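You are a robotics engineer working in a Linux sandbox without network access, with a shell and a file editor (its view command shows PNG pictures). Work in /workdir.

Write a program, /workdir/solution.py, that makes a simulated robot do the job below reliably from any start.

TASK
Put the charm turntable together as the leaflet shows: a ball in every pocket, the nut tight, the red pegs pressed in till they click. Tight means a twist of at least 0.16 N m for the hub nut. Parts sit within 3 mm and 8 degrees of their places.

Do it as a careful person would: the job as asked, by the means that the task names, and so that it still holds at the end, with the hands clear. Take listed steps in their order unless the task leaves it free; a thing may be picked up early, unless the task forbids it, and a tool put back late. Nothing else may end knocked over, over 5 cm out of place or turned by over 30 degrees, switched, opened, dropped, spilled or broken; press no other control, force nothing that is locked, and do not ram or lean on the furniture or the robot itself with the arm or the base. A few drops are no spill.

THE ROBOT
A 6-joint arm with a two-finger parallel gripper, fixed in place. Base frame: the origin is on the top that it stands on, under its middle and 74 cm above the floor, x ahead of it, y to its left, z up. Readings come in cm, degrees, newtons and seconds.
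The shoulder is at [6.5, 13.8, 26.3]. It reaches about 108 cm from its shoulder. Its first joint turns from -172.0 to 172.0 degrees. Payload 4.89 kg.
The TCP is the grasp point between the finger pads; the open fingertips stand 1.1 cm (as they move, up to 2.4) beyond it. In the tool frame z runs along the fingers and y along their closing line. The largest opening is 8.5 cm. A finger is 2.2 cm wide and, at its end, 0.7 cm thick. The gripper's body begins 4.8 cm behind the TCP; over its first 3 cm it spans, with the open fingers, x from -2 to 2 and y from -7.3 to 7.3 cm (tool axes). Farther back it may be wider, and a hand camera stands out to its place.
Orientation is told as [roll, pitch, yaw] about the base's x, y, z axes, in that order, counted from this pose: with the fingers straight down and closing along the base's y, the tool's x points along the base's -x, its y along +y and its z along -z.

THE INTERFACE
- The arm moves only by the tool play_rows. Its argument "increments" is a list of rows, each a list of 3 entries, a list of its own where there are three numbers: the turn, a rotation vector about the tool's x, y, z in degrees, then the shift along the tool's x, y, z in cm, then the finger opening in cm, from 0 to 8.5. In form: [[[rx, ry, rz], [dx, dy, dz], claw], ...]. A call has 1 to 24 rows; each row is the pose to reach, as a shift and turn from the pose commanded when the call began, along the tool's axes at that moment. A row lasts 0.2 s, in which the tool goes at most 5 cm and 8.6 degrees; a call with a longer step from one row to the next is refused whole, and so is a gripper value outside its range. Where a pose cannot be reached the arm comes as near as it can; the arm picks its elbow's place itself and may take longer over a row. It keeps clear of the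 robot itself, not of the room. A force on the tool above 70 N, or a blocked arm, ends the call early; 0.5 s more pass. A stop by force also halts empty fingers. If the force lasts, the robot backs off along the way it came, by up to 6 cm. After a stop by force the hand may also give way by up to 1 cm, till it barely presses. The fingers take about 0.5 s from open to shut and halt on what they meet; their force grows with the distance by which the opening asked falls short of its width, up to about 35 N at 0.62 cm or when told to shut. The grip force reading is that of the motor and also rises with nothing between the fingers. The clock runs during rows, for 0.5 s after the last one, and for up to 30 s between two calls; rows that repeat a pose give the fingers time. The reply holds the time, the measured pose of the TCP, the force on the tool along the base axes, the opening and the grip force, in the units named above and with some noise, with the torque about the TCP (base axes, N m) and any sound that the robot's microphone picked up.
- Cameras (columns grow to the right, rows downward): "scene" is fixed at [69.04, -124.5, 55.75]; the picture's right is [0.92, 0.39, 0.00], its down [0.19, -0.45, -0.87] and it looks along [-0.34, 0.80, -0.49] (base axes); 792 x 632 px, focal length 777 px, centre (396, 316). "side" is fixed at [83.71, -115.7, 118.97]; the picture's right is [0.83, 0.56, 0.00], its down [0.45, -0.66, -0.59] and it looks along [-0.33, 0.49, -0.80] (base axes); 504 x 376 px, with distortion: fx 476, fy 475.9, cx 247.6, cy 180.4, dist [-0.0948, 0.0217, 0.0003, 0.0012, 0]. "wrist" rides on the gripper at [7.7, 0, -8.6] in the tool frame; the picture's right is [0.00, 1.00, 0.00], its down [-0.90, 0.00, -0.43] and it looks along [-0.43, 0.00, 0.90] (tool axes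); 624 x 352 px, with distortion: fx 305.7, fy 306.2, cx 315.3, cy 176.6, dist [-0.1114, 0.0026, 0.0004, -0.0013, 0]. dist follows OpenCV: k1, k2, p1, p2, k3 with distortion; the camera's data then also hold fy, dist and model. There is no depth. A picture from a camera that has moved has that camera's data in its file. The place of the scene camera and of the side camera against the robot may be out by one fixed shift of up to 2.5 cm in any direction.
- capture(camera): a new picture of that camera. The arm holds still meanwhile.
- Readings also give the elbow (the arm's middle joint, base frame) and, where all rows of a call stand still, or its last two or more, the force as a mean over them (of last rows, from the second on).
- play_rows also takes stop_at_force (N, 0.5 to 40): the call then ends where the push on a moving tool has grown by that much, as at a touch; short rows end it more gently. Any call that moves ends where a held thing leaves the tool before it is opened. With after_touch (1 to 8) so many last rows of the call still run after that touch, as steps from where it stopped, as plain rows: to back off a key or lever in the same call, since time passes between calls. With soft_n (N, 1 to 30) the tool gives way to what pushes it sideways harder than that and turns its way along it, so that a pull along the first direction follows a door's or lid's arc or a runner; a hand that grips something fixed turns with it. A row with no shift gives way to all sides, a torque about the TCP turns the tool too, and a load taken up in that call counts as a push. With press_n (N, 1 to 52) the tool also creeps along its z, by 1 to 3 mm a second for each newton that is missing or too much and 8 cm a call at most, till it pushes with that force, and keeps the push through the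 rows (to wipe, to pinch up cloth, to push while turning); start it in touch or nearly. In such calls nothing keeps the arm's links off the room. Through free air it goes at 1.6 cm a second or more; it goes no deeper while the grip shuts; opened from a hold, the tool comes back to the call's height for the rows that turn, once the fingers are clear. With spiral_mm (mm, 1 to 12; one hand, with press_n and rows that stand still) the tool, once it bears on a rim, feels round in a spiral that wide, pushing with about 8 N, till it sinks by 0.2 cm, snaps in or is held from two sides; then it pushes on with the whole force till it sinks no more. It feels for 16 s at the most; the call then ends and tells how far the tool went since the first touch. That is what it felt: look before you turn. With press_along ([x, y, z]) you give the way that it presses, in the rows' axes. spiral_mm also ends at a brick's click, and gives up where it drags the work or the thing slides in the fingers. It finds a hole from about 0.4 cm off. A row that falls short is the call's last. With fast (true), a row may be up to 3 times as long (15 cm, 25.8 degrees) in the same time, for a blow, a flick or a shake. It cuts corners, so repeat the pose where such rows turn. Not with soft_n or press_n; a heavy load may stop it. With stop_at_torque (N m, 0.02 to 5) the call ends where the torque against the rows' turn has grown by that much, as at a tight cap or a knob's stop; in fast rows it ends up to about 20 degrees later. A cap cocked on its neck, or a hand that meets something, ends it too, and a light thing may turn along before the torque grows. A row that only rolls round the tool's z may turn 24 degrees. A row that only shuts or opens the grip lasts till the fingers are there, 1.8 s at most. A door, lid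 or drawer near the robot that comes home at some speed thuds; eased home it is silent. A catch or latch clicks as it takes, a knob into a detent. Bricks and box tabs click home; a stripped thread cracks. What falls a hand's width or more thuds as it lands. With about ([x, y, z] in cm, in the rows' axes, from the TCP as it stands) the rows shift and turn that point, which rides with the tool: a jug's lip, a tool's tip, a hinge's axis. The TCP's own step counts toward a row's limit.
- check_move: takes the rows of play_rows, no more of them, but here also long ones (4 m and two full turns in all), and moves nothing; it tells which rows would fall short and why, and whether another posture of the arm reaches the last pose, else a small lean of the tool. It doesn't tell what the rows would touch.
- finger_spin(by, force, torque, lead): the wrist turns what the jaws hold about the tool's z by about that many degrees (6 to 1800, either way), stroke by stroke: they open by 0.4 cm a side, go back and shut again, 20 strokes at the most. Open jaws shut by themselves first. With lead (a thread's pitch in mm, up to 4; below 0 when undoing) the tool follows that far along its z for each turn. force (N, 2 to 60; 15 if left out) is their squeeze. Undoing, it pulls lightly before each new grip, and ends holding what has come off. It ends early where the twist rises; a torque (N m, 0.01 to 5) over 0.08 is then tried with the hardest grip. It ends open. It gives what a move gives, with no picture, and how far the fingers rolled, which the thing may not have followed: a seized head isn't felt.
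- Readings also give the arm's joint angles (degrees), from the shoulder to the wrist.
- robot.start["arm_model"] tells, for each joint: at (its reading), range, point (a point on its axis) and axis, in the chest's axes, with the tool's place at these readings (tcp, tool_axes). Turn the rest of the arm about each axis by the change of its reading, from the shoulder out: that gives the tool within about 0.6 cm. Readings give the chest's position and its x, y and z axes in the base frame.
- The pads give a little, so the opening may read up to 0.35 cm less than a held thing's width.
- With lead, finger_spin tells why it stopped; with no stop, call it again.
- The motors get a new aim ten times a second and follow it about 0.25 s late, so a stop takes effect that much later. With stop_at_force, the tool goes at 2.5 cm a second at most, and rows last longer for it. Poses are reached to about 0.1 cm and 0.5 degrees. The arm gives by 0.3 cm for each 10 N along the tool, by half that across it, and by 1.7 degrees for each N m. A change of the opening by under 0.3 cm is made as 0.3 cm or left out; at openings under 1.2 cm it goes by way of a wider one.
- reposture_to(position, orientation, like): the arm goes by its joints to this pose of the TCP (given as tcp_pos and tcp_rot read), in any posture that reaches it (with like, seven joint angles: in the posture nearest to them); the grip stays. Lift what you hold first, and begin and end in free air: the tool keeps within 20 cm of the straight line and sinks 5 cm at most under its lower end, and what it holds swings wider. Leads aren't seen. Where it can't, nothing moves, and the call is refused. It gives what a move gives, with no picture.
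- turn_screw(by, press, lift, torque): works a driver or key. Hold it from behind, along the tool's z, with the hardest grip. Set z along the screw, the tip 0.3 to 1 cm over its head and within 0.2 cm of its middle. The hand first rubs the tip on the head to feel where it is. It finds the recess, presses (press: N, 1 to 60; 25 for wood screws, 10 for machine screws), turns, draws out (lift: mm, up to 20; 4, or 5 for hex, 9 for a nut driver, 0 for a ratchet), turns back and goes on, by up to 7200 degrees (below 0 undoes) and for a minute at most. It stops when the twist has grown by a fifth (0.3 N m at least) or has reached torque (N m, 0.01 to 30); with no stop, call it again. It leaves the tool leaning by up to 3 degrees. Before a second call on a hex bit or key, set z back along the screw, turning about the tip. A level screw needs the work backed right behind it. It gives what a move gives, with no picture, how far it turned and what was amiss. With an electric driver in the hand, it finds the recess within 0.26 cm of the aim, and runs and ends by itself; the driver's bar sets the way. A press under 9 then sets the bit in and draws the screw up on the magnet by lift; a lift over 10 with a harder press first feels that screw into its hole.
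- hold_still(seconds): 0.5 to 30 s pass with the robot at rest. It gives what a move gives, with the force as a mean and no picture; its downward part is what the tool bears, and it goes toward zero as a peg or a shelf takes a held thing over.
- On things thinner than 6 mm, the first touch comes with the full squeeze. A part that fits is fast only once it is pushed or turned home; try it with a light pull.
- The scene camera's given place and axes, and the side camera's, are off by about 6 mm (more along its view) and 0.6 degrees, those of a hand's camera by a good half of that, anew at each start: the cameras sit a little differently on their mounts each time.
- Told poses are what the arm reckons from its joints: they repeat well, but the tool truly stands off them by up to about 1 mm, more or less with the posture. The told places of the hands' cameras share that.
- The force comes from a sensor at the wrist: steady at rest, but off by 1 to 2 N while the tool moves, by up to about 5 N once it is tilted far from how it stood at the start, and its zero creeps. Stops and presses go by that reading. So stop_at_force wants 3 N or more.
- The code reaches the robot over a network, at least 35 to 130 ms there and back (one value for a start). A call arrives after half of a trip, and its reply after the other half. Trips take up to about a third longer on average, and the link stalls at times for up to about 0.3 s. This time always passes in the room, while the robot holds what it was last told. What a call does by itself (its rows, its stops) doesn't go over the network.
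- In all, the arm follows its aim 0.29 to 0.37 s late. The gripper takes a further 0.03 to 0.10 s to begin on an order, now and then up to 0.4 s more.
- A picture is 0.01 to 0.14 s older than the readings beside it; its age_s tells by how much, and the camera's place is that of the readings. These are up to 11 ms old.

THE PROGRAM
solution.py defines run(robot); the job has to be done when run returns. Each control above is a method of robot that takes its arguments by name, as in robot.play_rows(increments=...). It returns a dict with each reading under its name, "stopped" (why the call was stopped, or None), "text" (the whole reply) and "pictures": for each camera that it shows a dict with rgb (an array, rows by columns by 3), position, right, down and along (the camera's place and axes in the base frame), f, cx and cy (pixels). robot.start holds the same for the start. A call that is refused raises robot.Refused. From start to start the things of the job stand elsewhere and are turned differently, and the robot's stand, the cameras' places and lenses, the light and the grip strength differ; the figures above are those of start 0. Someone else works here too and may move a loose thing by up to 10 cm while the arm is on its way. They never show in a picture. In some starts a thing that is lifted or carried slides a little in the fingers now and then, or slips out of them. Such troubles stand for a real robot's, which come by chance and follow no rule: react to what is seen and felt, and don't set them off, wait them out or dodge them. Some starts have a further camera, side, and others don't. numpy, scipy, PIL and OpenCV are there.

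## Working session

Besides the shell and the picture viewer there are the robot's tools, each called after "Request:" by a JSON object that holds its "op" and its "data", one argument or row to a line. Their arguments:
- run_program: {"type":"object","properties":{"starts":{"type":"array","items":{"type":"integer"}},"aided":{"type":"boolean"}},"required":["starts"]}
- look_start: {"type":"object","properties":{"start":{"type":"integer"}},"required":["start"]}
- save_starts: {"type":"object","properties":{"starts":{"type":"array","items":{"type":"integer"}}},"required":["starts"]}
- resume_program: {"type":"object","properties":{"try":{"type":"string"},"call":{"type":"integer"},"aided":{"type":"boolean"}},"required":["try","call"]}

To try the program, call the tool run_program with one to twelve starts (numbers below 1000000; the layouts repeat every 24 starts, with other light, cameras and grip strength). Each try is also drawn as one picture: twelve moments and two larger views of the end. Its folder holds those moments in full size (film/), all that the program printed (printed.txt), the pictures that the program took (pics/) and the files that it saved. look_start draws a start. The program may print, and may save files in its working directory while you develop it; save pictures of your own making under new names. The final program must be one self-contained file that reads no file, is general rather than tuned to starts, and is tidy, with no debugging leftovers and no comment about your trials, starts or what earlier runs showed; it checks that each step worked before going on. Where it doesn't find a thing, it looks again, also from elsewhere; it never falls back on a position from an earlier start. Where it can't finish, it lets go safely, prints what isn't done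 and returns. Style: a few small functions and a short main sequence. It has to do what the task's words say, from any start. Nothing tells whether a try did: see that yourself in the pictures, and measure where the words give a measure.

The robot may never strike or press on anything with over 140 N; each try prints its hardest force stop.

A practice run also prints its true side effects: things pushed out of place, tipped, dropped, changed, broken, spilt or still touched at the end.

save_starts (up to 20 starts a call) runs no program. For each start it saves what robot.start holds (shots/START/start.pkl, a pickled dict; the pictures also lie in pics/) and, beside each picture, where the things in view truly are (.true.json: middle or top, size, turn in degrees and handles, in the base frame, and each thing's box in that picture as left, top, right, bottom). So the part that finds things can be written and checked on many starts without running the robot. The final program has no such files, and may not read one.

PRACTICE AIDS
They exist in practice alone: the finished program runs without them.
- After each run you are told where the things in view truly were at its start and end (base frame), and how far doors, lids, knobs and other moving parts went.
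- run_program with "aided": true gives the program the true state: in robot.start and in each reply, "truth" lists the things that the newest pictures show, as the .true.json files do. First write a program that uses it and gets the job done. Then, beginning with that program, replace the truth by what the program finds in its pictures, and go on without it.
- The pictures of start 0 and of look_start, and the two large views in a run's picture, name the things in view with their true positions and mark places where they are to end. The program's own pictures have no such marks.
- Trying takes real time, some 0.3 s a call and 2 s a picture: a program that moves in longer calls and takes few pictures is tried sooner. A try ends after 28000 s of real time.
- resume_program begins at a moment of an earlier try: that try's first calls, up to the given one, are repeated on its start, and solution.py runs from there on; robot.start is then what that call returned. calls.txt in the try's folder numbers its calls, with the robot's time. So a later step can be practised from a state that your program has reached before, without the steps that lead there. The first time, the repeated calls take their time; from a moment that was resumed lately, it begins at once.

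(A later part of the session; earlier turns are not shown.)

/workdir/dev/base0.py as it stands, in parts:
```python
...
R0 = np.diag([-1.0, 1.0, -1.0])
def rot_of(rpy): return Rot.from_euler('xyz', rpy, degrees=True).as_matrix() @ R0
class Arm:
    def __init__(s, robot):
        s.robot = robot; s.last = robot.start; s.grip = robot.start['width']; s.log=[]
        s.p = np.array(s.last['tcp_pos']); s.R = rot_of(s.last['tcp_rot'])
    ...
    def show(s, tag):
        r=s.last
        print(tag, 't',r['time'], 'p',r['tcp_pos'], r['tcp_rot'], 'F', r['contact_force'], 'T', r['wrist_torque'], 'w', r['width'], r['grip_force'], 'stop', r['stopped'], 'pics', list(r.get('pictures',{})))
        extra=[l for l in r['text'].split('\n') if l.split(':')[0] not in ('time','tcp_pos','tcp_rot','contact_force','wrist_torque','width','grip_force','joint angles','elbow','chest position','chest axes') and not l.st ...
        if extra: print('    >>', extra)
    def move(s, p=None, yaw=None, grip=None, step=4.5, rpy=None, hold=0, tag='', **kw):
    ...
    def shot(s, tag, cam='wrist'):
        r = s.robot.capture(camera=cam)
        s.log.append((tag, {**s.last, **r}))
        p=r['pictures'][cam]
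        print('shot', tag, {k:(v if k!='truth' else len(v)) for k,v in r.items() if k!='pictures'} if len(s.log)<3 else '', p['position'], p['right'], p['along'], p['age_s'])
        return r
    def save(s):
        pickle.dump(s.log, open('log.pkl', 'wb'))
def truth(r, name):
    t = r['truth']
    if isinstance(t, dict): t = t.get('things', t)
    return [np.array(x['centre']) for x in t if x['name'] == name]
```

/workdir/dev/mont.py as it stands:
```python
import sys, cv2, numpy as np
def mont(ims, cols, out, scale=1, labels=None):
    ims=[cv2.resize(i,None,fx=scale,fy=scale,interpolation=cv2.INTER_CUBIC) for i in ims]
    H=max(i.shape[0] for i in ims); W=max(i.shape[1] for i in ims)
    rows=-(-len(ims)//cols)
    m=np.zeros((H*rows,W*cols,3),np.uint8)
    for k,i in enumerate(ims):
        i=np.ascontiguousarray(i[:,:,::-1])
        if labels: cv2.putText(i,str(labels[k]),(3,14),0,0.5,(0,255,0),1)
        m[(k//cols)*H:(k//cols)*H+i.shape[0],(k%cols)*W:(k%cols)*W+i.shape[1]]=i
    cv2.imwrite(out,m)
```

View /tmp/a.png

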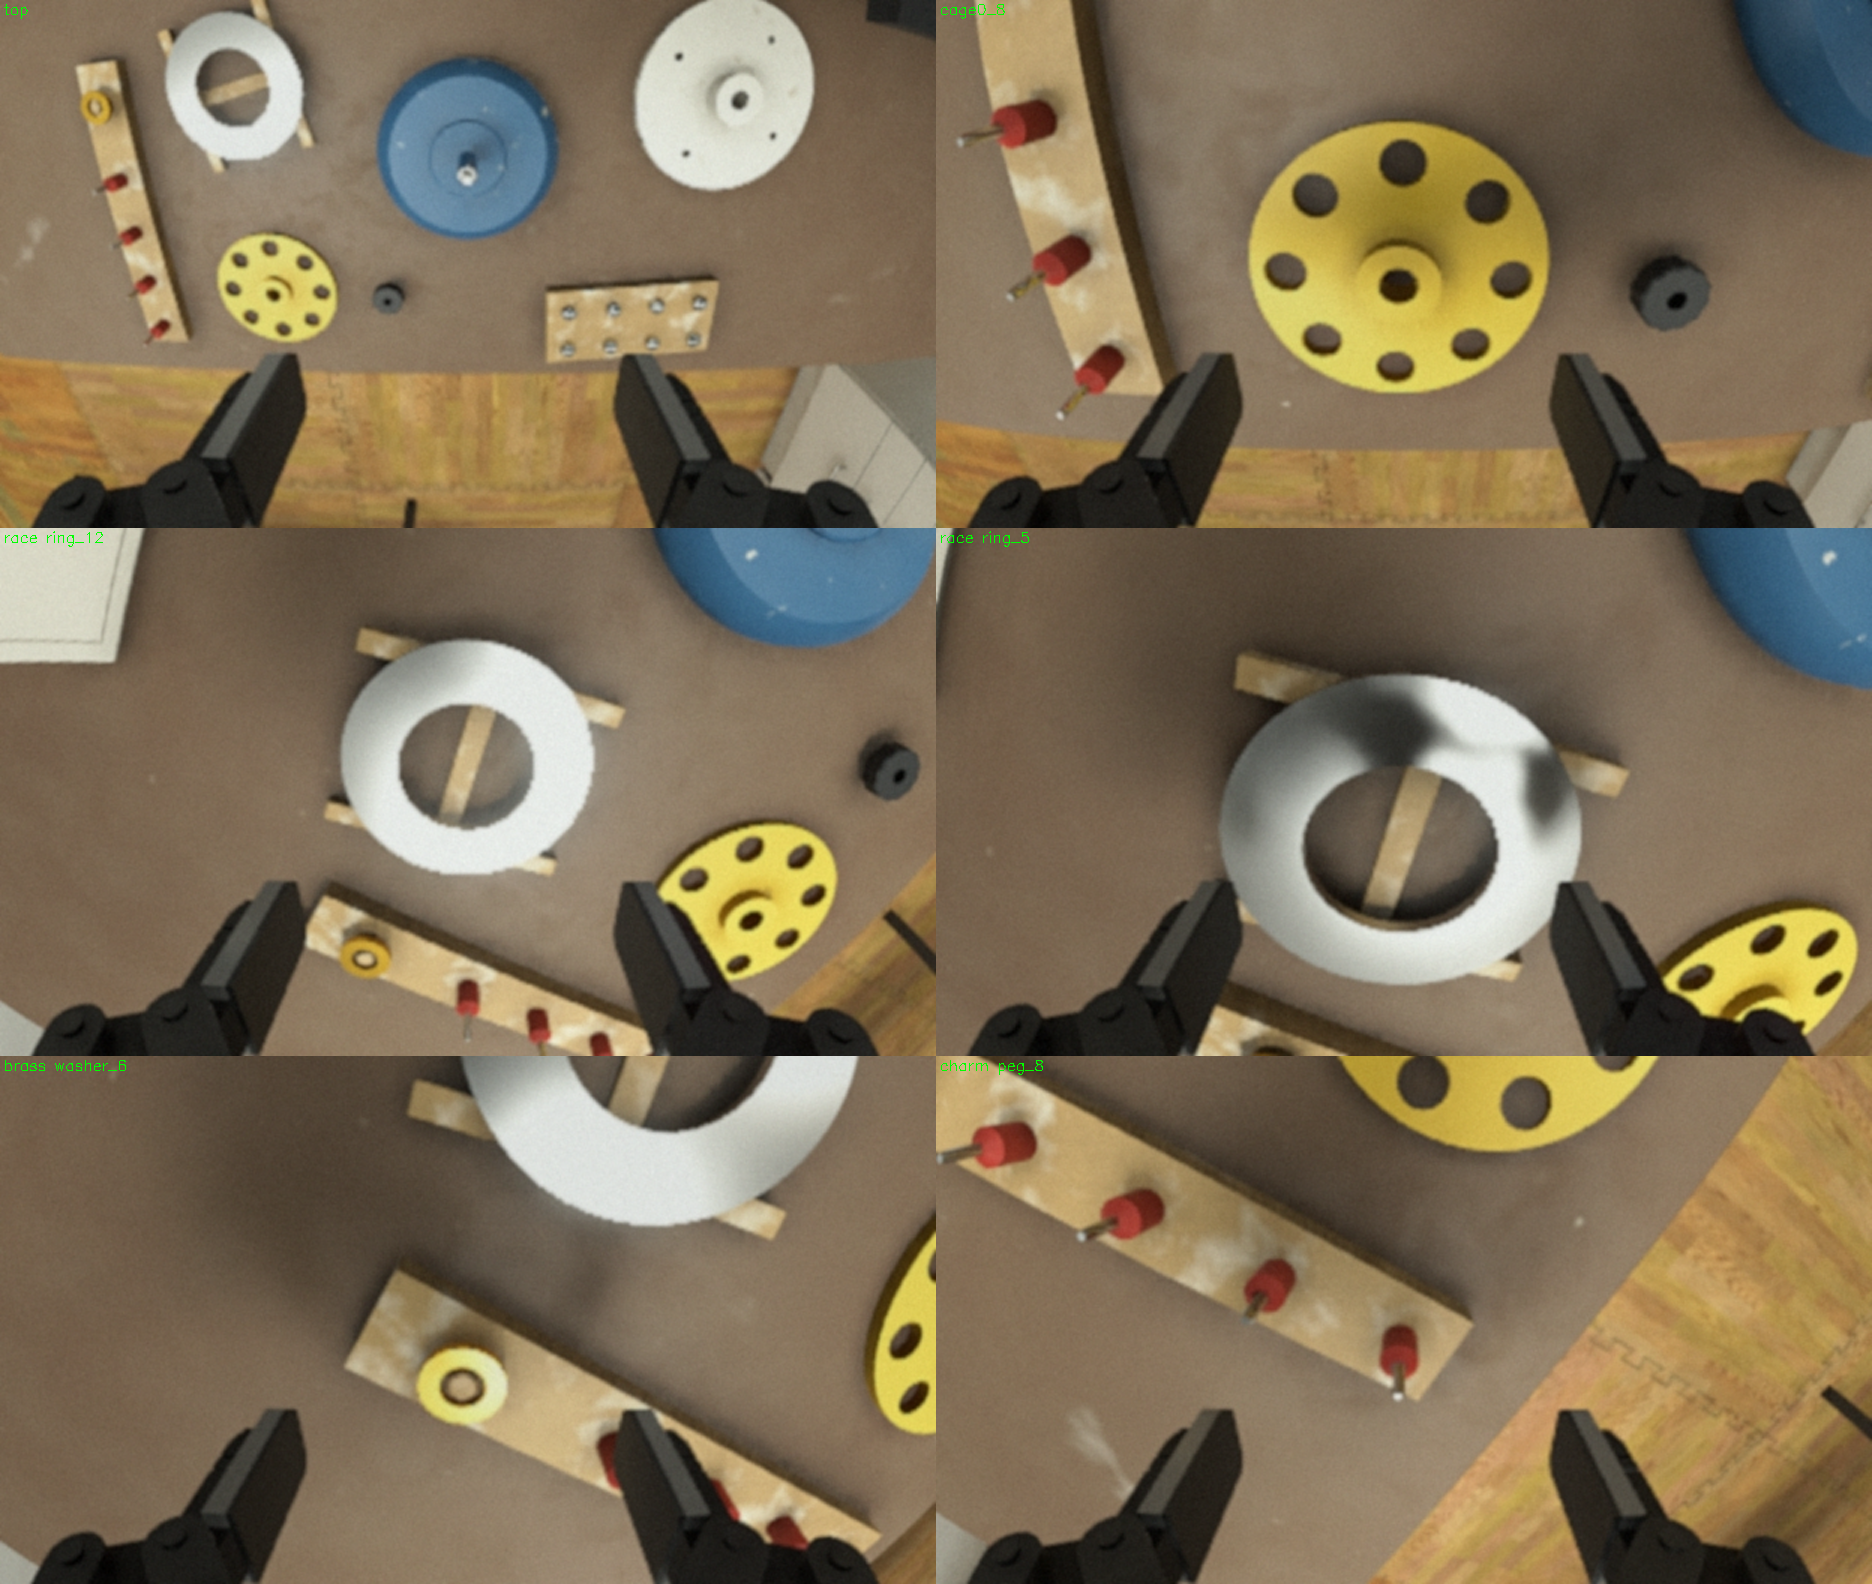

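View /tmp/b.png

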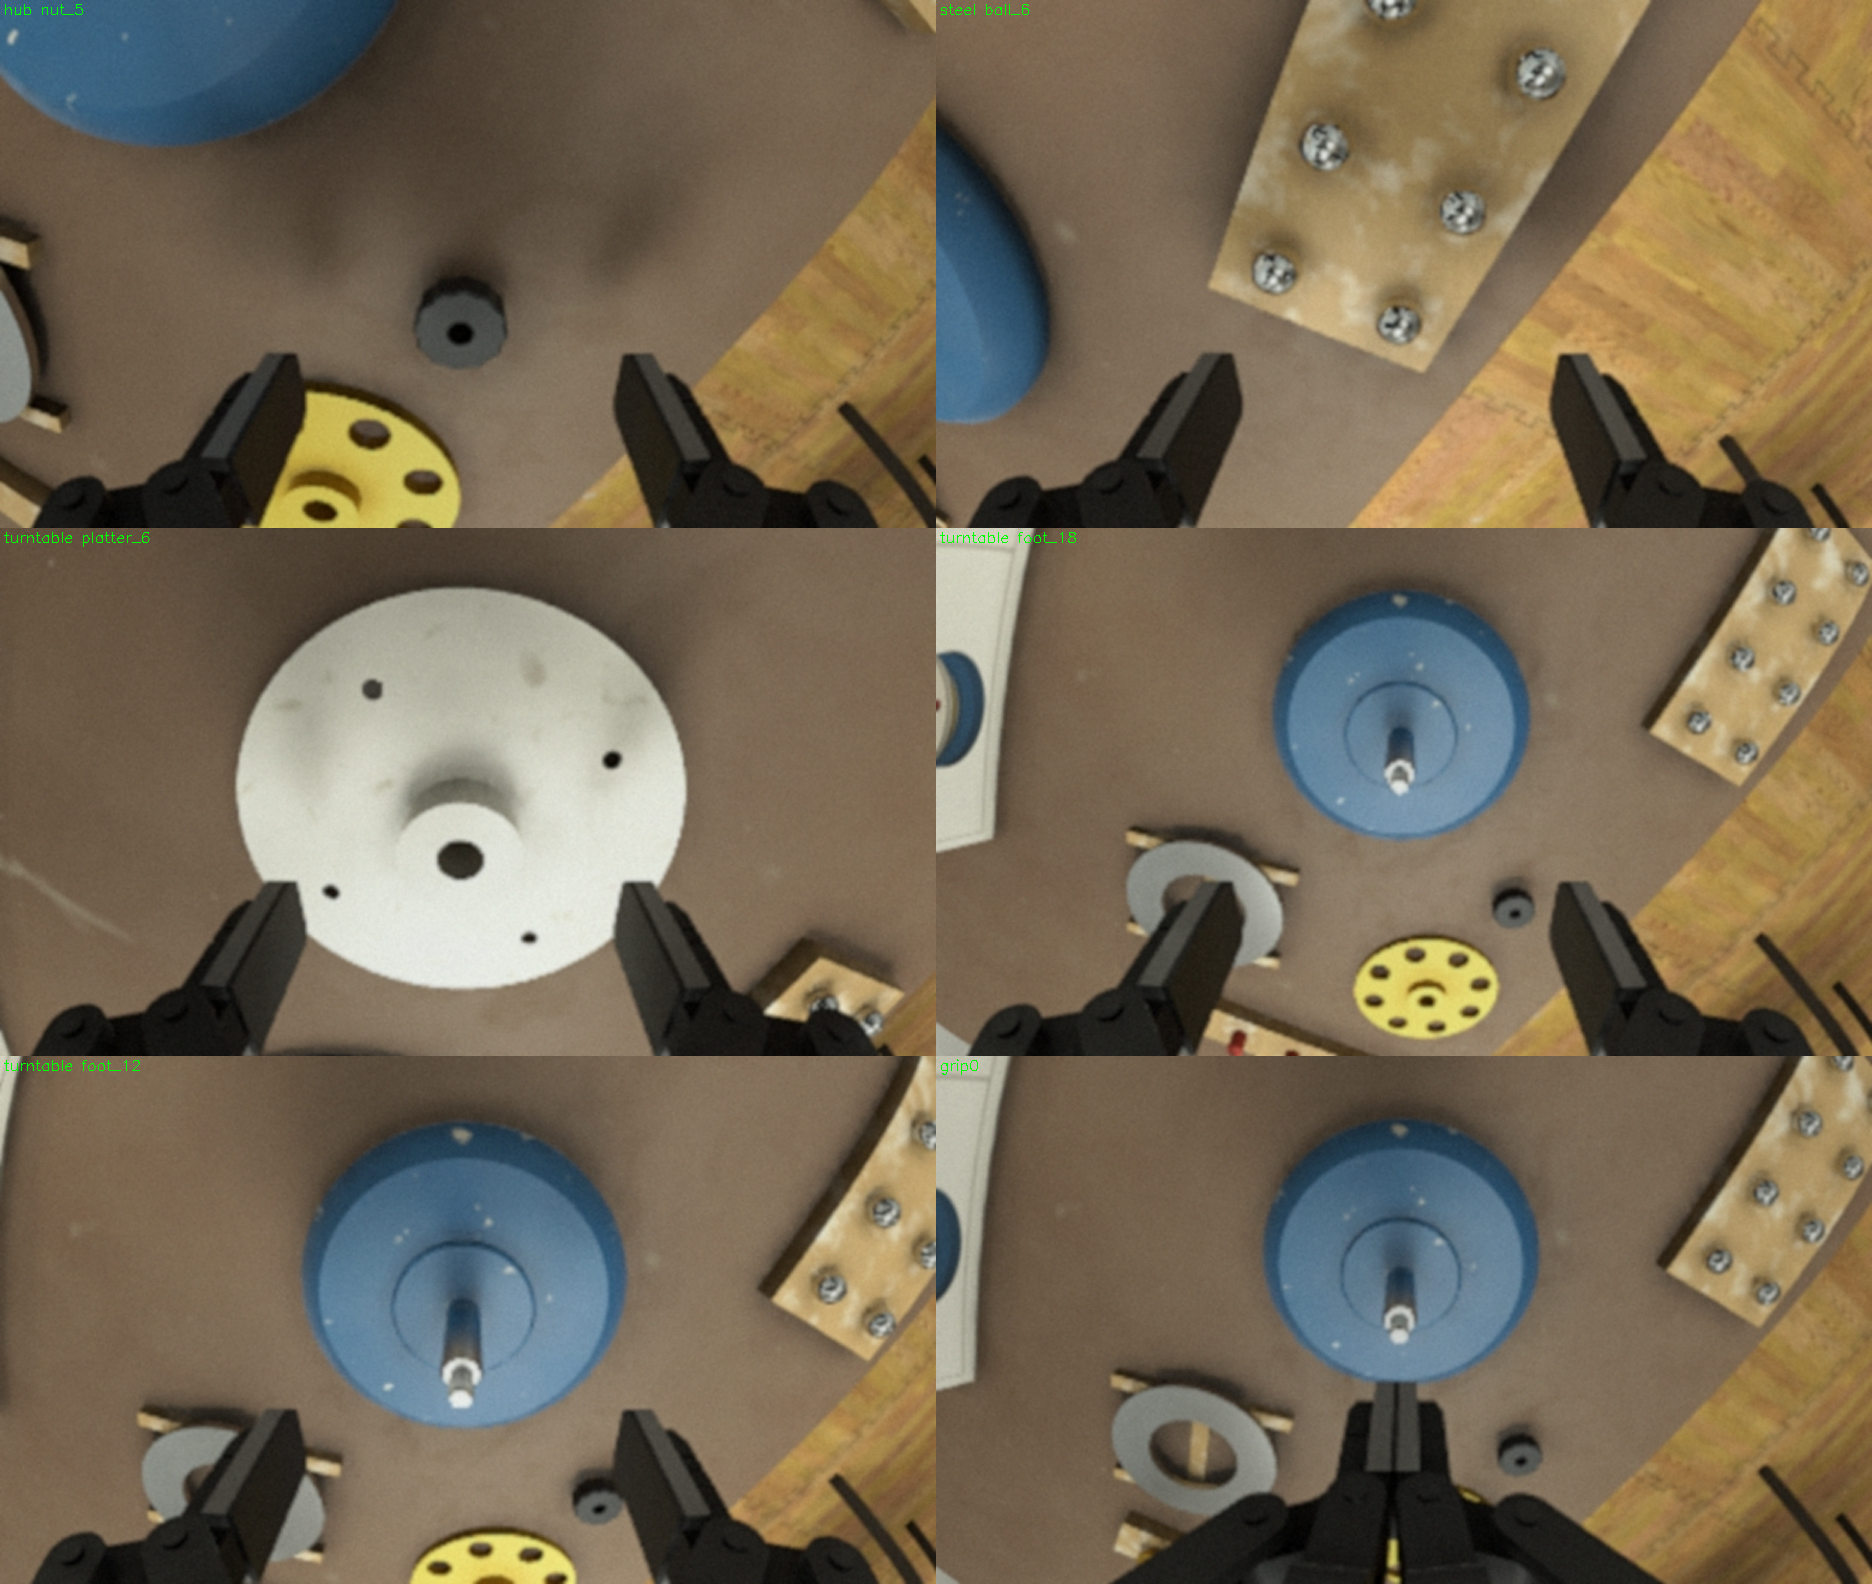

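```bash
cd /workdir && cat > dev/vis0.py <<'EOF'
import numpy as np, cv2
from scipy.spatial.transform import Rotation as Rot
from scipy.optimize import least_squares
from scipy.ndimage import map_coordinates, gaussian_filter1d
class View:
    def __init__(s, pic, fix=np.zeros(6)):
        s.rgb = pic['rgb'].astype(np.float32)
        R = np.array([pic['right'], pic['down'], pic['along']], float).T
        s.R0 = Rot.from_matrix(R).as_matrix(); s.p0 = np.array(pic['position'], float)
        s.f = np.array([pic['f'], pic.get('fy', pic['f'])]); s.c = np.array([pic['cx'], pic['cy']])
        s.dist = np.array(pic.get('dist', np.zeros(5)), float)
        s.set(fix)
    def set(s, fix):
        s.p = s.p0 + s.R0 @ fix[:3]; s.R = s.R0 @ Rot.from_rotvec(fix[3:6]).as_matrix()
    def project(s, P):
        q = (np.asarray(P) - s.p) @ s.R
        x, y = q[..., 0] / q[..., 2], q[..., 1] / q[..., 2]
        k1, k2, p1, p2, k3 = s.dist; r2 = x * x + y * y; g = 1 + r2 * (k1 + r2 * (k2 + r2 * k3))
        return np.stack([x * g + 2 * p1 * x * y + p2 * (r2 + 2 * x * x), y * g + p1 * (r2 + 2 * y * y) + 2 * p2 * x * y], -1) * s.f + s.c
    def rays(s, uv):
        uv=np.asarray(uv,float)
        K = np.array([[s.f[0], 0, s.c[0]], [0, s.f[1], s.c[1]], [0, 0, 1]])
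        n = cv2.undistortPointsIter(uv.reshape(-1, 1, 2), K, s.dist, None, None, (3, 30, 1e-9)).reshape(-1, 2)
        return (np.c_[n, np.ones(len(n))] @ s.R.T).reshape(uv.shape[:-1]+(3,))
    def on_plane(s, uv, z):
        d = s.rays(uv); return s.p + d * ((z - s.p[2]) / d[..., 2:])
def circ(c, r, n, a=None):
    a = np.arange(n) * 2 * np.pi / n if a is None else a
    return np.asarray(c) + r * np.stack([np.cos(a), np.sin(a), 0 * a], -1)
def edges(v, img, c, r, n, sign, w=4):
    a = np.arange(n) * 2 * np.pi / n
    p = v.project(circ(c, r, n, a)); t = v.project(circ(c, r, n, a + 1e-3)) - p
    t /= np.linalg.norm(t, axis=1, keepdims=True); nn = np.stack([t[:, 1], -t[:, 0]], 1)
    nn *= np.sign(((v.project(circ(c, r * 1.01, n)) - p) * nn).sum(1))[:, None]
    s = np.arange(-w - 2, w + 2.01, 0.25)
    q = p[:, None] + s[None, :, None] * nn[:, None]
    prof = map_coordinates(img, [q[..., 1], q[..., 0]], order=1, mode='nearest')
    d = gaussian_filter1d(prof, 3, axis=1, order=1) * 4
    d = np.abs(d) if sign == 0 else d * sign
    k = d[:, 8:-8].argmax(1) + 8; i = np.arange(n)
    l, m, h = d[i, k - 1], d[i, k], d[i, k + 1]
    off = s[k] + 0.25 * np.clip(0.5 * (l - h) / np.minimum(l - 2 * m + h, -1e-6), -1, 1)
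    e = p + off[:, None] * nn
    ok = (m >= l) & (m >= h) & (m > 3) & (e > 3).all(1) & (e < np.array(img.shape[::-1]) - 4).all(1)
    return e[ok], nn[ok], a[ok], m[ok]
EOF
cat > dev/t1.py <<'EOF'
import sys; sys.path.insert(0,'dev')
from vis0 import *; from mont import *; import pickle
L=pickle.load(open('runs/004_start0/log.pkl','rb'))
V=[View(r['pictures']['wrist']) for t,r in L if t.startswith('cage')]
def model(x):
    c=x[:2]; th=x[2]; z,R,Rp,rp,zh,rh=x[3:9]
    C=[([*c,z],R,120,-1)]+[([c[0]+Rp*np.cos(th+k*np.pi/4),c[1]+Rp*np.sin(th+k*np.pi/4),z],rp,24,1) for k in range(8)]+[([*c,zh],rh,24,1)]
    return C
x=np.r_[39.8,-67.8,np.radians(88),0.5,5.8,4.4,0.85,1.5,0.68,np.zeros(6),0,0,0,0]
f0=V[0].f.copy(); c0=V[0].c.copy()
def setv(x,intr):
    for v in V:
        v.set(x[9:15])
        if intr: v.f=f0*(1+x[16]); v.c=c0+x[17:19]
for it,w in enumerate([10,7,4,3,2,2]):
    intr=it>=5
    setv(x,intr)
    E=[[edges(v,v.rgb[...,1],c,r,n,s,w) for c,r,n,s in model(x)] for v in V]
    def res(x,split=False):
        setv(x,intr); o=[]
        for v,Ev in zip(V,E):
            o.append(np.concatenate([((v.project(circ(c,r,0,a))-e)*nn).sum(1)+s*x[15] for (c,r,n,s),(e,nn,a,m) in zip(model(x),Ev)]))
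        return o if split else np.r_[np.concatenate(o),x[15:]*1e-3]
    S=least_squares(res,x,loss='soft_l1',f_scale=0.3,x_scale='jac'); x=S.x
    print(it,x[:9].round(3),x[9:12].round(3),np.degrees(x[12:15]).round(3),x[15:].round(4),np.median(abs(S.fun)))
print([np.median(abs(o)).round(3) for o in res(x,True)])
EOF
python3 dev/t1.py
```

```text
0 [ 39.849 -67.773   1.838   3.114   6.03    4.378   0.781   3.926   0.67 ] [-2.19   0.989 -2.049] [ -0.072   8.066 -15.857] [-0.5194  0.      0.      0.    ] 0.4796882080612491
1 [ 39.846 -67.778   1.85    4.064   5.771   4.388   0.848   4.893   0.739] [-2.272  1.415 -2.926] [ -0.085   8.333 -16.513] [-0.4968  0.      0.      0.    ] 0.16348023636282627
2 [ 39.846 -67.779   1.711   2.478   5.831   4.389   0.854   3.308   0.744] [-1.179  0.517 -1.604] [-0.099  4.878 -9.314] [-0.4719  0.      0.      0.    ] 0.1620984193393316
3 [ 39.846 -67.778   1.722   2.295   5.773   4.388   0.845   3.125   0.737] [-1.261  0.45  -1.429] [-0.095  5.139 -9.863] [-0.4695  0.      0.      0.    ] 0.1610922781889994
4 [ 39.846 -67.779   1.697   2.104   5.775   4.388   0.845   2.933   0.737] [-1.068  0.342 -1.271] [-0.099  4.536 -8.611] [-0.4634  0.      0.      0.    ] 0.16408975228343206
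5 [ 39.846 -67.778   1.675   1.465   5.803   4.411   0.851   2.292   0.741] [-0.888  0.007 -0.701] [ 0.082  3.423 -7.454] [-0.4842 -0.0044 -2.9159 -1.8114] 0.1589793474088106
[np.float64(0.187), np.float64(0.173), np.float64(0.198), np.float64(0.138), np.float64(0.147), np.float64(0.153), np.float64(0.147), np.float64(0.161), np.float64(0.159)]
```

```bash
cd /workdir && sed -i "s/if t.startswith('cage')\]/if t.startswith('cage') or t in ('top','top2','turntable foot_18')]/; s/np.r_\[np.concatenate(o),x\[15:\]\*1e-3\]/np.r_[np.concatenate(o),x[15:]*1e-3,x[9:12]\/0.4,x[12:15]\/0.007,(x[7]-1.5)*100]/" dev/t1.py && python3 dev/t1.py
```

```text
0 [ 39.845 -67.779   1.533   0.684   5.779   4.396   0.73    1.5     0.625] [ 0.294 -0.371 -0.064] [-0.229  0.334 -0.104] [-0.3641  0.      0.      0.    ] 0.4725440146346157
1 [ 39.842 -67.781   1.533   0.669   5.784   4.402   0.852   1.5     0.742] [ 0.291 -0.363 -0.064] [-0.196  0.343 -0.124] [-0.5503  0.      0.      0.    ] 0.18271204107974787
2 [ 39.842 -67.781   1.533   0.668   5.784   4.402   0.852   1.5     0.742] [ 0.292 -0.362 -0.064] [-0.195  0.342 -0.126] [-0.551  0.     0.     0.   ] 0.18232544844454585
3 [ 39.842 -67.781   1.533   0.668   5.784   4.402   0.852   1.5     0.742] [ 0.292 -0.362 -0.064] [-0.195  0.342 -0.126] [-0.5511  0.      0.      0.    ] 0.1824460402442462
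4 [ 39.842 -67.781   1.533   0.668   5.784   4.402   0.852   1.5     0.742] [ 0.292 -0.362 -0.064] [-0.195  0.342 -0.126] [-0.5511  0.      0.      0.    ] 0.18244337962267992
5 [ 39.844 -67.782   1.532   0.668   5.774   4.397   0.856   1.5     0.744] [ 0.262 -0.36   0.042] [-0.01  -0.076 -0.09 ] [-0.6037 -0.0039 -2.7379 -0.9755] 0.16360524636767382
[np.float64(0.156), np.float64(0.161), np.float64(0.224), np.float64(0.166), np.float64(0.197), np.float64(0.136), np.float64(0.13), np.float64(0.148), np.float64(0.188), np.float64(0.151), np.float64(0.163), np.float64(0.173)]
```

```bash
cd /workdir && cat dev/base0.py > solution.py; cat >> solution.py <<'EOF'
def run(robot):
    a = Arm(robot); st = robot.start
    P = {n: truth(st, n) for n in ['turntable foot','race ring','ball cage','turntable platter','brass washer','hub nut','steel ball','charm peg']}
    foot = P['turntable foot'][0]
    a.move([a.p[0], a.p[1], 30])
    c = P['ball cage'][0]
    a.move([c[0], c[1], 20], 0)
    for yaw, z, dx, dy in [(0,16,0,0),(0,6,0,0),(0,8,6,5),(0,8,-2,-5),(-90,6,0,0),(-179,6,0,0),(-179,16,0,0)]:
        a.move([c[0]+dx, c[1]+dy, z], yaw, hold=1); a.shot(f'cage{yaw}_{z}_{dx}')
    for n, zs in [('turntable foot',[12,18]),('brass washer',[5]),('charm peg',[7]),('hub nut',[4.5]),('turntable platter',[6]),('race ring',[7])]:
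        c = P[n][0]
        a.move([a.p[0], a.p[1], 18]); a.move([c[0], c[1], 18], -179)
        for z in zs:
          for yaw in [-179,-90,0]:
            a.move([c[0], c[1], z], yaw, hold=1); a.shot(f'{n}_{z}_{yaw}')
        a.move([a.p[0], a.p[1], 18])
    # side view of the foot
    a.move([foot[0]+8, foot[1], 22], -179)
    a.move([foot[0]+6, foot[1], 9], rpy=[0,30,-179], hold=1) if False else None
    R = Rot.from_euler('y', 35, degrees=True).as_matrix() @ rot_of([0,0,-179])
    rpy = Rot.from_matrix(R @ R0).as_euler('xyz', degrees=True)
    a.move([foot[0]+4, foot[1], 20], rpy=rpy)
    a.move([foot[0]+5, foot[1], 8], hold=1); a.shot('footside')
    a.move([foot[0]+5, foot[1], 20])
    a.move([33, -20, 18], -90)
    for g in [8.5,7,5,4,3,2,1.5,0]:
        a.move([33, -20, 3.2], grip=g, hold=3)
        a.move([33, -20, 0], step=0.15, stop_at_force=3, tag=f'touch{g}')
        r=robot.hold_still(seconds=0.5); a.last=r; a.show('held')
        a.move([33, -20, 3.2])
    a.save()
EOF
```

```text
(no output)
```

Request:
{"op": "run_program", "data": {
  "starts": [3],
  "aided": true
}}

```text
start 3: the program crashed; ended at 0 s after 1 calls; force stops 0; side effects: none; picture: runs/005_start3/film.png
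truly, at the start (base frame, cm): turntable foot middle [21.4, -47.1, 4.6], turned 84.0 degrees; race ring middle [11.7, -64.6, 1.2], turned 100.0 degrees; ball cage middle [35.4, -64.5, 0.8], turned 95.0 degrees; steel ball middle [37.6, -42.1, 1.9], turned 88.0 degrees; steel ball middle [37.8, -37.9, 1.9], turned 88.0 degrees; steel ball middle [37.9, -33.7, 1.9], turned 88.0 degrees; steel ball middle [38.0, -29.5, 1.9], turned 88.0 degrees; steel ball middle [33.4, -42.0, 1.9], turned 88.0 degrees; steel ball middle [33.6, -37.8, 1.9], turned 88.0 degrees; steel ball middle [33.7, -33.6, 1.9], turned 88.0 degrees; steel ball middle [33.8, -29.4, 1.9], turned 88.0 degrees; turntable platter middle [21.7, -27.1, 1.3], turned 93.0 degrees; brass washer middle [14.9, -86.5, 2.3], turned 109.0 degrees; hub nut middle [42.4, -51.7, 0.9], turned 59.0 degrees; charm peg middle [35.3, -79.5, 2.9], turned 109.0 degrees; charm peg middle [30.5, -81.2, 2.9], turned 109.0 degrees
truly, at the end (base frame, cm): turntable foot middle [21.4, -47.1, 4.6], turned 84.0 degrees; race ring middle [11.7, -64.6, 1.2], turned 100.0 degrees; ball cage middle [35.4, -64.5, 0.8], turned 95.0 degrees; steel ball middle [37.6, -42.1, 1.9], turned 88.0 degrees; steel ball middle [37.8, -37.9, 1.9], turned 88.0 degrees; steel ball middle [37.9, -33.7, 1.9], turned 88.0 degrees; steel ball middle [38.0, -29.5, 1.9], turned 88.0 degrees; steel ball middle [33.4, -42.0, 1.9], turned 88.0 degrees; steel ball middle [33.6, -37.8, 1.9], turned 88.0 degrees; steel ball middle [33.7, -33.6, 1.9], turned 88.0 degrees; steel ball middle [33.8, -29.4, 1.9], turned 88.0 degrees; turntable platter middle [21.7, -27.1, 1.3], turned 93.0 degrees; brass washer middle [14.9, -86.5, 2.3], turned 109.0 degrees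; hub nut middle [42.4, -51.7, 0.9], turned 59.0 degrees; charm peg middle [35.3, -79.5, 2.9], turned 109.0 degrees; charm peg middle [30.5, -81.2, 2.9], turned 109.0 degrees
Traceback (most recent call last):
  File "solution.py", line 49, in run
    a.move([a.p[0], a.p[1], 30])
    ~~~~~~^^^^^^^^^^^^^^^^^^^^^^
  File "solution.py", line 27, in move
    s.last = s.robot.play_rows(increments=rows, **kw)
             ~~~~~~~~~~~~~~~~~^^^^^^^^^^^^^^^^^^^^^^^
Refused: 8.51 is not a number from 0 to 8.5
```

```bash
cd /workdir && sed -i "s/s.grip = robot.start\['width'\]/s.grip = min(8.5, max(0, robot.start['width']))/" dev/base0.py solution.py && sed -i 's/\[33, -20/[36, -16/g' solution.py
```

```text
(no output)
```

Request:
{"op": "run_program", "data": {
  "starts": [3],
  "aided": true
}}

```text
start 3: the program ran to its end; ended at 186 s after 114 calls; force stops 0; side effects: none; picture: runs/006_start3/film.png
truly, at the start (base frame, cm): turntable foot middle [21.4, -47.1, 4.6], turned 84.0 degrees; race ring middle [11.7, -64.6, 1.2], turned 100.0 degrees; ball cage middle [35.4, -64.5, 0.8], turned 95.0 degrees; steel ball middle [37.6, -42.1, 1.9], turned 88.0 degrees; steel ball middle [37.8, -37.9, 1.9], turned 88.0 degrees; steel ball middle [37.9, -33.7, 1.9], turned 88.0 degrees; steel ball middle [38.0, -29.5, 1.9], turned 88.0 degrees; steel ball middle [33.4, -42.0, 1.9], turned 88.0 degrees; steel ball middle [33.6, -37.8, 1.9], turned 88.0 degrees; steel ball middle [33.7, -33.6, 1.9], turned 88.0 degrees; steel ball middle [33.8, -29.4, 1.9], turned 88.0 degrees; turntable platter middle [21.7, -27.1, 1.3], turned 93.0 degrees; brass washer middle [14.9, -86.5, 2.3], turned 109.0 degrees; hub nut middle [42.4, -51.7, 0.9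], turned 59.0 degrees; charm peg middle [35.3, -79.5, 2.9], turned 109.0 degrees; charm peg middle [30.5, -81.2, 2.9], turned 109.0 degrees
truly, at the end (base frame, cm): turntable foot middle [21.4, -47.1, 4.6], turned 84.0 degrees; race ring middle [11.7, -64.6, 1.2], turned 100.0 degrees; ball cage middle [35.4, -64.5, 0.8], turned 95.0 degrees; steel ball middle [37.6, -42.1, 1.9], turned 88.0 degrees; steel ball middle [37.8, -37.9, 1.9], turned 88.0 degrees; steel ball middle [37.9, -33.7, 1.9], turned 88.0 degrees; steel ball middle [38.0, -29.5, 1.9], turned 88.0 degrees; steel ball middle [33.4, -42.0, 1.9], turned 88.0 degrees; steel ball middle [33.6, -37.8, 1.9], turned 88.0 degrees; steel ball middle [33.7, -33.6, 1.9], turned 88.0 degrees; steel ball middle [33.8, -29.4, 1.9], turned 88.0 degrees; turntable platter middle [21.7, -27.1, 1.3], turned 93.0 degrees; brass washer middle [14.9, -86.5, 2.3], turned 109.0 degrees; hub nut middle [42.4, -51.7, 0.9], turned 59.0 degrees; charm peg middle [35.3, -79.5, 2.9], turned 109.0 degrees; charm peg middle [30.5, -81.2, 2.9], turned 109.0 degrees
h as was asked; the commanded pose now lies on the row's line, as far along as the tool got pics []
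    >> ["stopped in row 7: the force on the tool changed by as much as was asked; the commanded pose now lies on the row's line, as far along as the tool got"]
held t 174.0 p [36.03, -16.01, 2.48] [0.1, 0.1, -90.0] F [-0.4, -0.1, 0.1] T [0.03, -0.06, 0.0] w 2.05 0.0 stop None pics []
    >> ['mean force: [-0.43, -0.03, 0.2]']
move  [ 36.  -16.    3.2] t 174.9 p [36.03, -16.02, 3.22] [0.1, 0.1, -90.0] F [-0.4, -0.2, -0.4] T [0.03, -0.06, 0.0] w 2.05 0.0 stop None pics []
move  [ 36.  -16.    3.2] t 176.5 p [36.03, -16.02, 3.21] [0.1, 0.1, -90.0] F [-0.5, 0.0, -0.4] T [0.0, -0.07, -0.01] w 1.52 0.1 stop None pics []
    >> ['mean force: [-0.49, -0.03, -0.45]']
move touch1.5 [ 36. -16.   0.] t 178.5 p [36.02, -16.02, 2.51] [0.1, 0.1, -90.0] F [-0.4, 0.2, -0.1] T [-0.02, -0.09, 0.0] w 1.52 0.0 stop stopped in row 7: the force on the tool changed by as much as was asked; the commanded pose now lies on the row's line, as far along as the tool got pics []
    >> ["stopped in row 7: the force on the tool changed by as much as was asked; the commanded pose now lies on the row's line, as far along as the tool got"]
held t 179.6 p [36.02, -16.02, 2.5] [0.1, 0.1, -90.0] F [-0.4, 0.3, 0.2] T [-0.04, -0.08, -0.01] w 1.52 0.1 stop None pics []
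    >> ['mean force: [-0.39, 0.13, 0.1]']
move  [ 36.  -16.    3.2] t 180.5 p [35.95, -15.94, 3.23] [0.2, 0.1, -90.0] F [-0.3, 0.3, -0.6] T [-0.03, -0.04, 0.0] w 1.52 0.1 stop None pics []
move  [ 36.  -16.    3.2] t 182.2 p [35.96, -15.95, 3.22] [0.1, 0.1, -90.0] F [-0.2, 0.3, -0.5] T [-0.04, -0.03, -0.01] w 0.0 23.1 stop None pics []
    >> ['mean force: [-0.25, 0.22, -0.52]']
move touch0 [ 36. -16.   0.] t 184.3 p [36.02, -15.98, 2.48] [0.1, 0.1, -90.0] F [-0.4, 0.3, 0.7] T [-0.03, -0.04, 0.01] w 0.0 22.8 stop stopped in row 7: the force on the tool changed by as much as was asked; the commanded pose now lies on the row's line, as far along as the tool got pics []
    >> ["stopped in row 7: the force on the tool changed by as much as was asked; the commanded pose now lies on the row's line, as far along as the tool got"]
held t 185.4 p [36.02, -15.98, 2.48] [0.1, 0.1, -90.0] F [-0.3, 0.3, 0.5] T [-0.02, -0.05, -0.01] w 0.0 23.9 stop None pics []
    >> ['mean force: [-0.3, 0.28, 0.51]']
move  [ 36.  -16.    3.2] t 186.3 p [35.97, -15.98, 3.2] [0.2, 0.1, -90.0] F [-0.6, -0.1, -0.3] T [0.02, -0.11, 0.0] w 0.0 23.5 stop None pics []
```

```bash
cd /workdir && grep -A1 -E "^held" runs/006_start3/printed.txt | grep held | cut -c1-130; python3 -c "
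import sys; sys.path.insert(0,'dev')
from mont import *; import pickle
L=pickle.load(open('runs/006_start3/log.pkl','rb'))
print([t for t,_ in L])
D=dict(L)
f=lambda ks,o: mont([D[k]['pictures']['wrist']['rgb'][20:330,150:480] for k in ks],3,o,2,ks)
f(['footside','turntable foot_12_-179','brass washer_5_-90','charm peg_7_-90','hub nut_4.5_0','turntable platter_6_-179'],'/tmp/a.png')
"
```

```text
held t 143.4 p [36.05, -15.99, 1.18] [0.1, 0.2, -90.0] F [0.0, 0.1, 0.6] T [-0.04, -0.06, 0.01] w 8.51 0.4 stop None pics []
held t 150.2 p [35.95, -15.93, 1.69] [0.1, 0.2, -90.0] F [-0.1, -0.1, 0.6] T [-0.02, -0.03, -0.01] w 6.99 0.2 stop None pics []
held t 156.4 p [36.02, -16.03, 2.16] [0.1, 0.2, -90.0] F [-0.1, 0.0, 0.5] T [0.01, -0.03, 0.01] w 5.02 0.1 stop None pics []
held t 162.4 p [35.95, -15.97, 2.32] [0.1, 0.2, -90.0] F [-0.3, 0.2, 0.2] T [0.01, -0.04, 0.01] w 4.03 0.0 stop None pics []
held t 168.3 p [36.01, -16.01, 2.44] [0.1, 0.1, -90.0] F [-0.2, 0.2, 0.7] T [0.0, -0.02, -0.02] w 3.04 0.0 stop None pics []
held t 174.0 p [36.03, -16.01, 2.48] [0.1, 0.1, -90.0] F [-0.4, -0.1, 0.1] T [0.03, -0.06, 0.0] w 2.05 0.0 stop None pics []
held t 179.6 p [36.02, -16.02, 2.5] [0.1, 0.1, -90.0] F [-0.4, 0.3, 0.2] T [-0.04, -0.08, -0.01] w 1.52 0.1 stop None pics []
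held t 185.4 p [36.02, -15.98, 2.48] [0.1, 0.1, -90.0] F [-0.3, 0.3, 0.5] T [-0.02, -0.05, -0.01] w 0.0 23.9 stop None pics []
['cage0_16_0', 'cage0_6_0', 'cage0_8_6', 'cage0_8_-2', 'cage-90_6_0', 'cage-179_6_0', 'cage-179_16_0', 'turntable foot_12_-179', 'turntable foot_12_-90', 'turntable foot_12_0', 'turntable foot_18_-179', 'turntable foot_18_-90', 'turntable foot_18_0', 'brass washer_5_-179', 'brass washer_5_-90', 'brass washer_5_0', 'charm peg_7_-179', 'charm peg_7_-90', 'charm peg_7_0', 'hub nut_4.5_-179', 'hub nut_4.5_-90', 'hub nut_4.5_0', 'turntable platter_6_-179', 'turntable platter_6_-90', 'turntable platter_6_0', 'race ring_7_-179', 'race ring_7_-90', 'race ring_7_0', 'footside']
```

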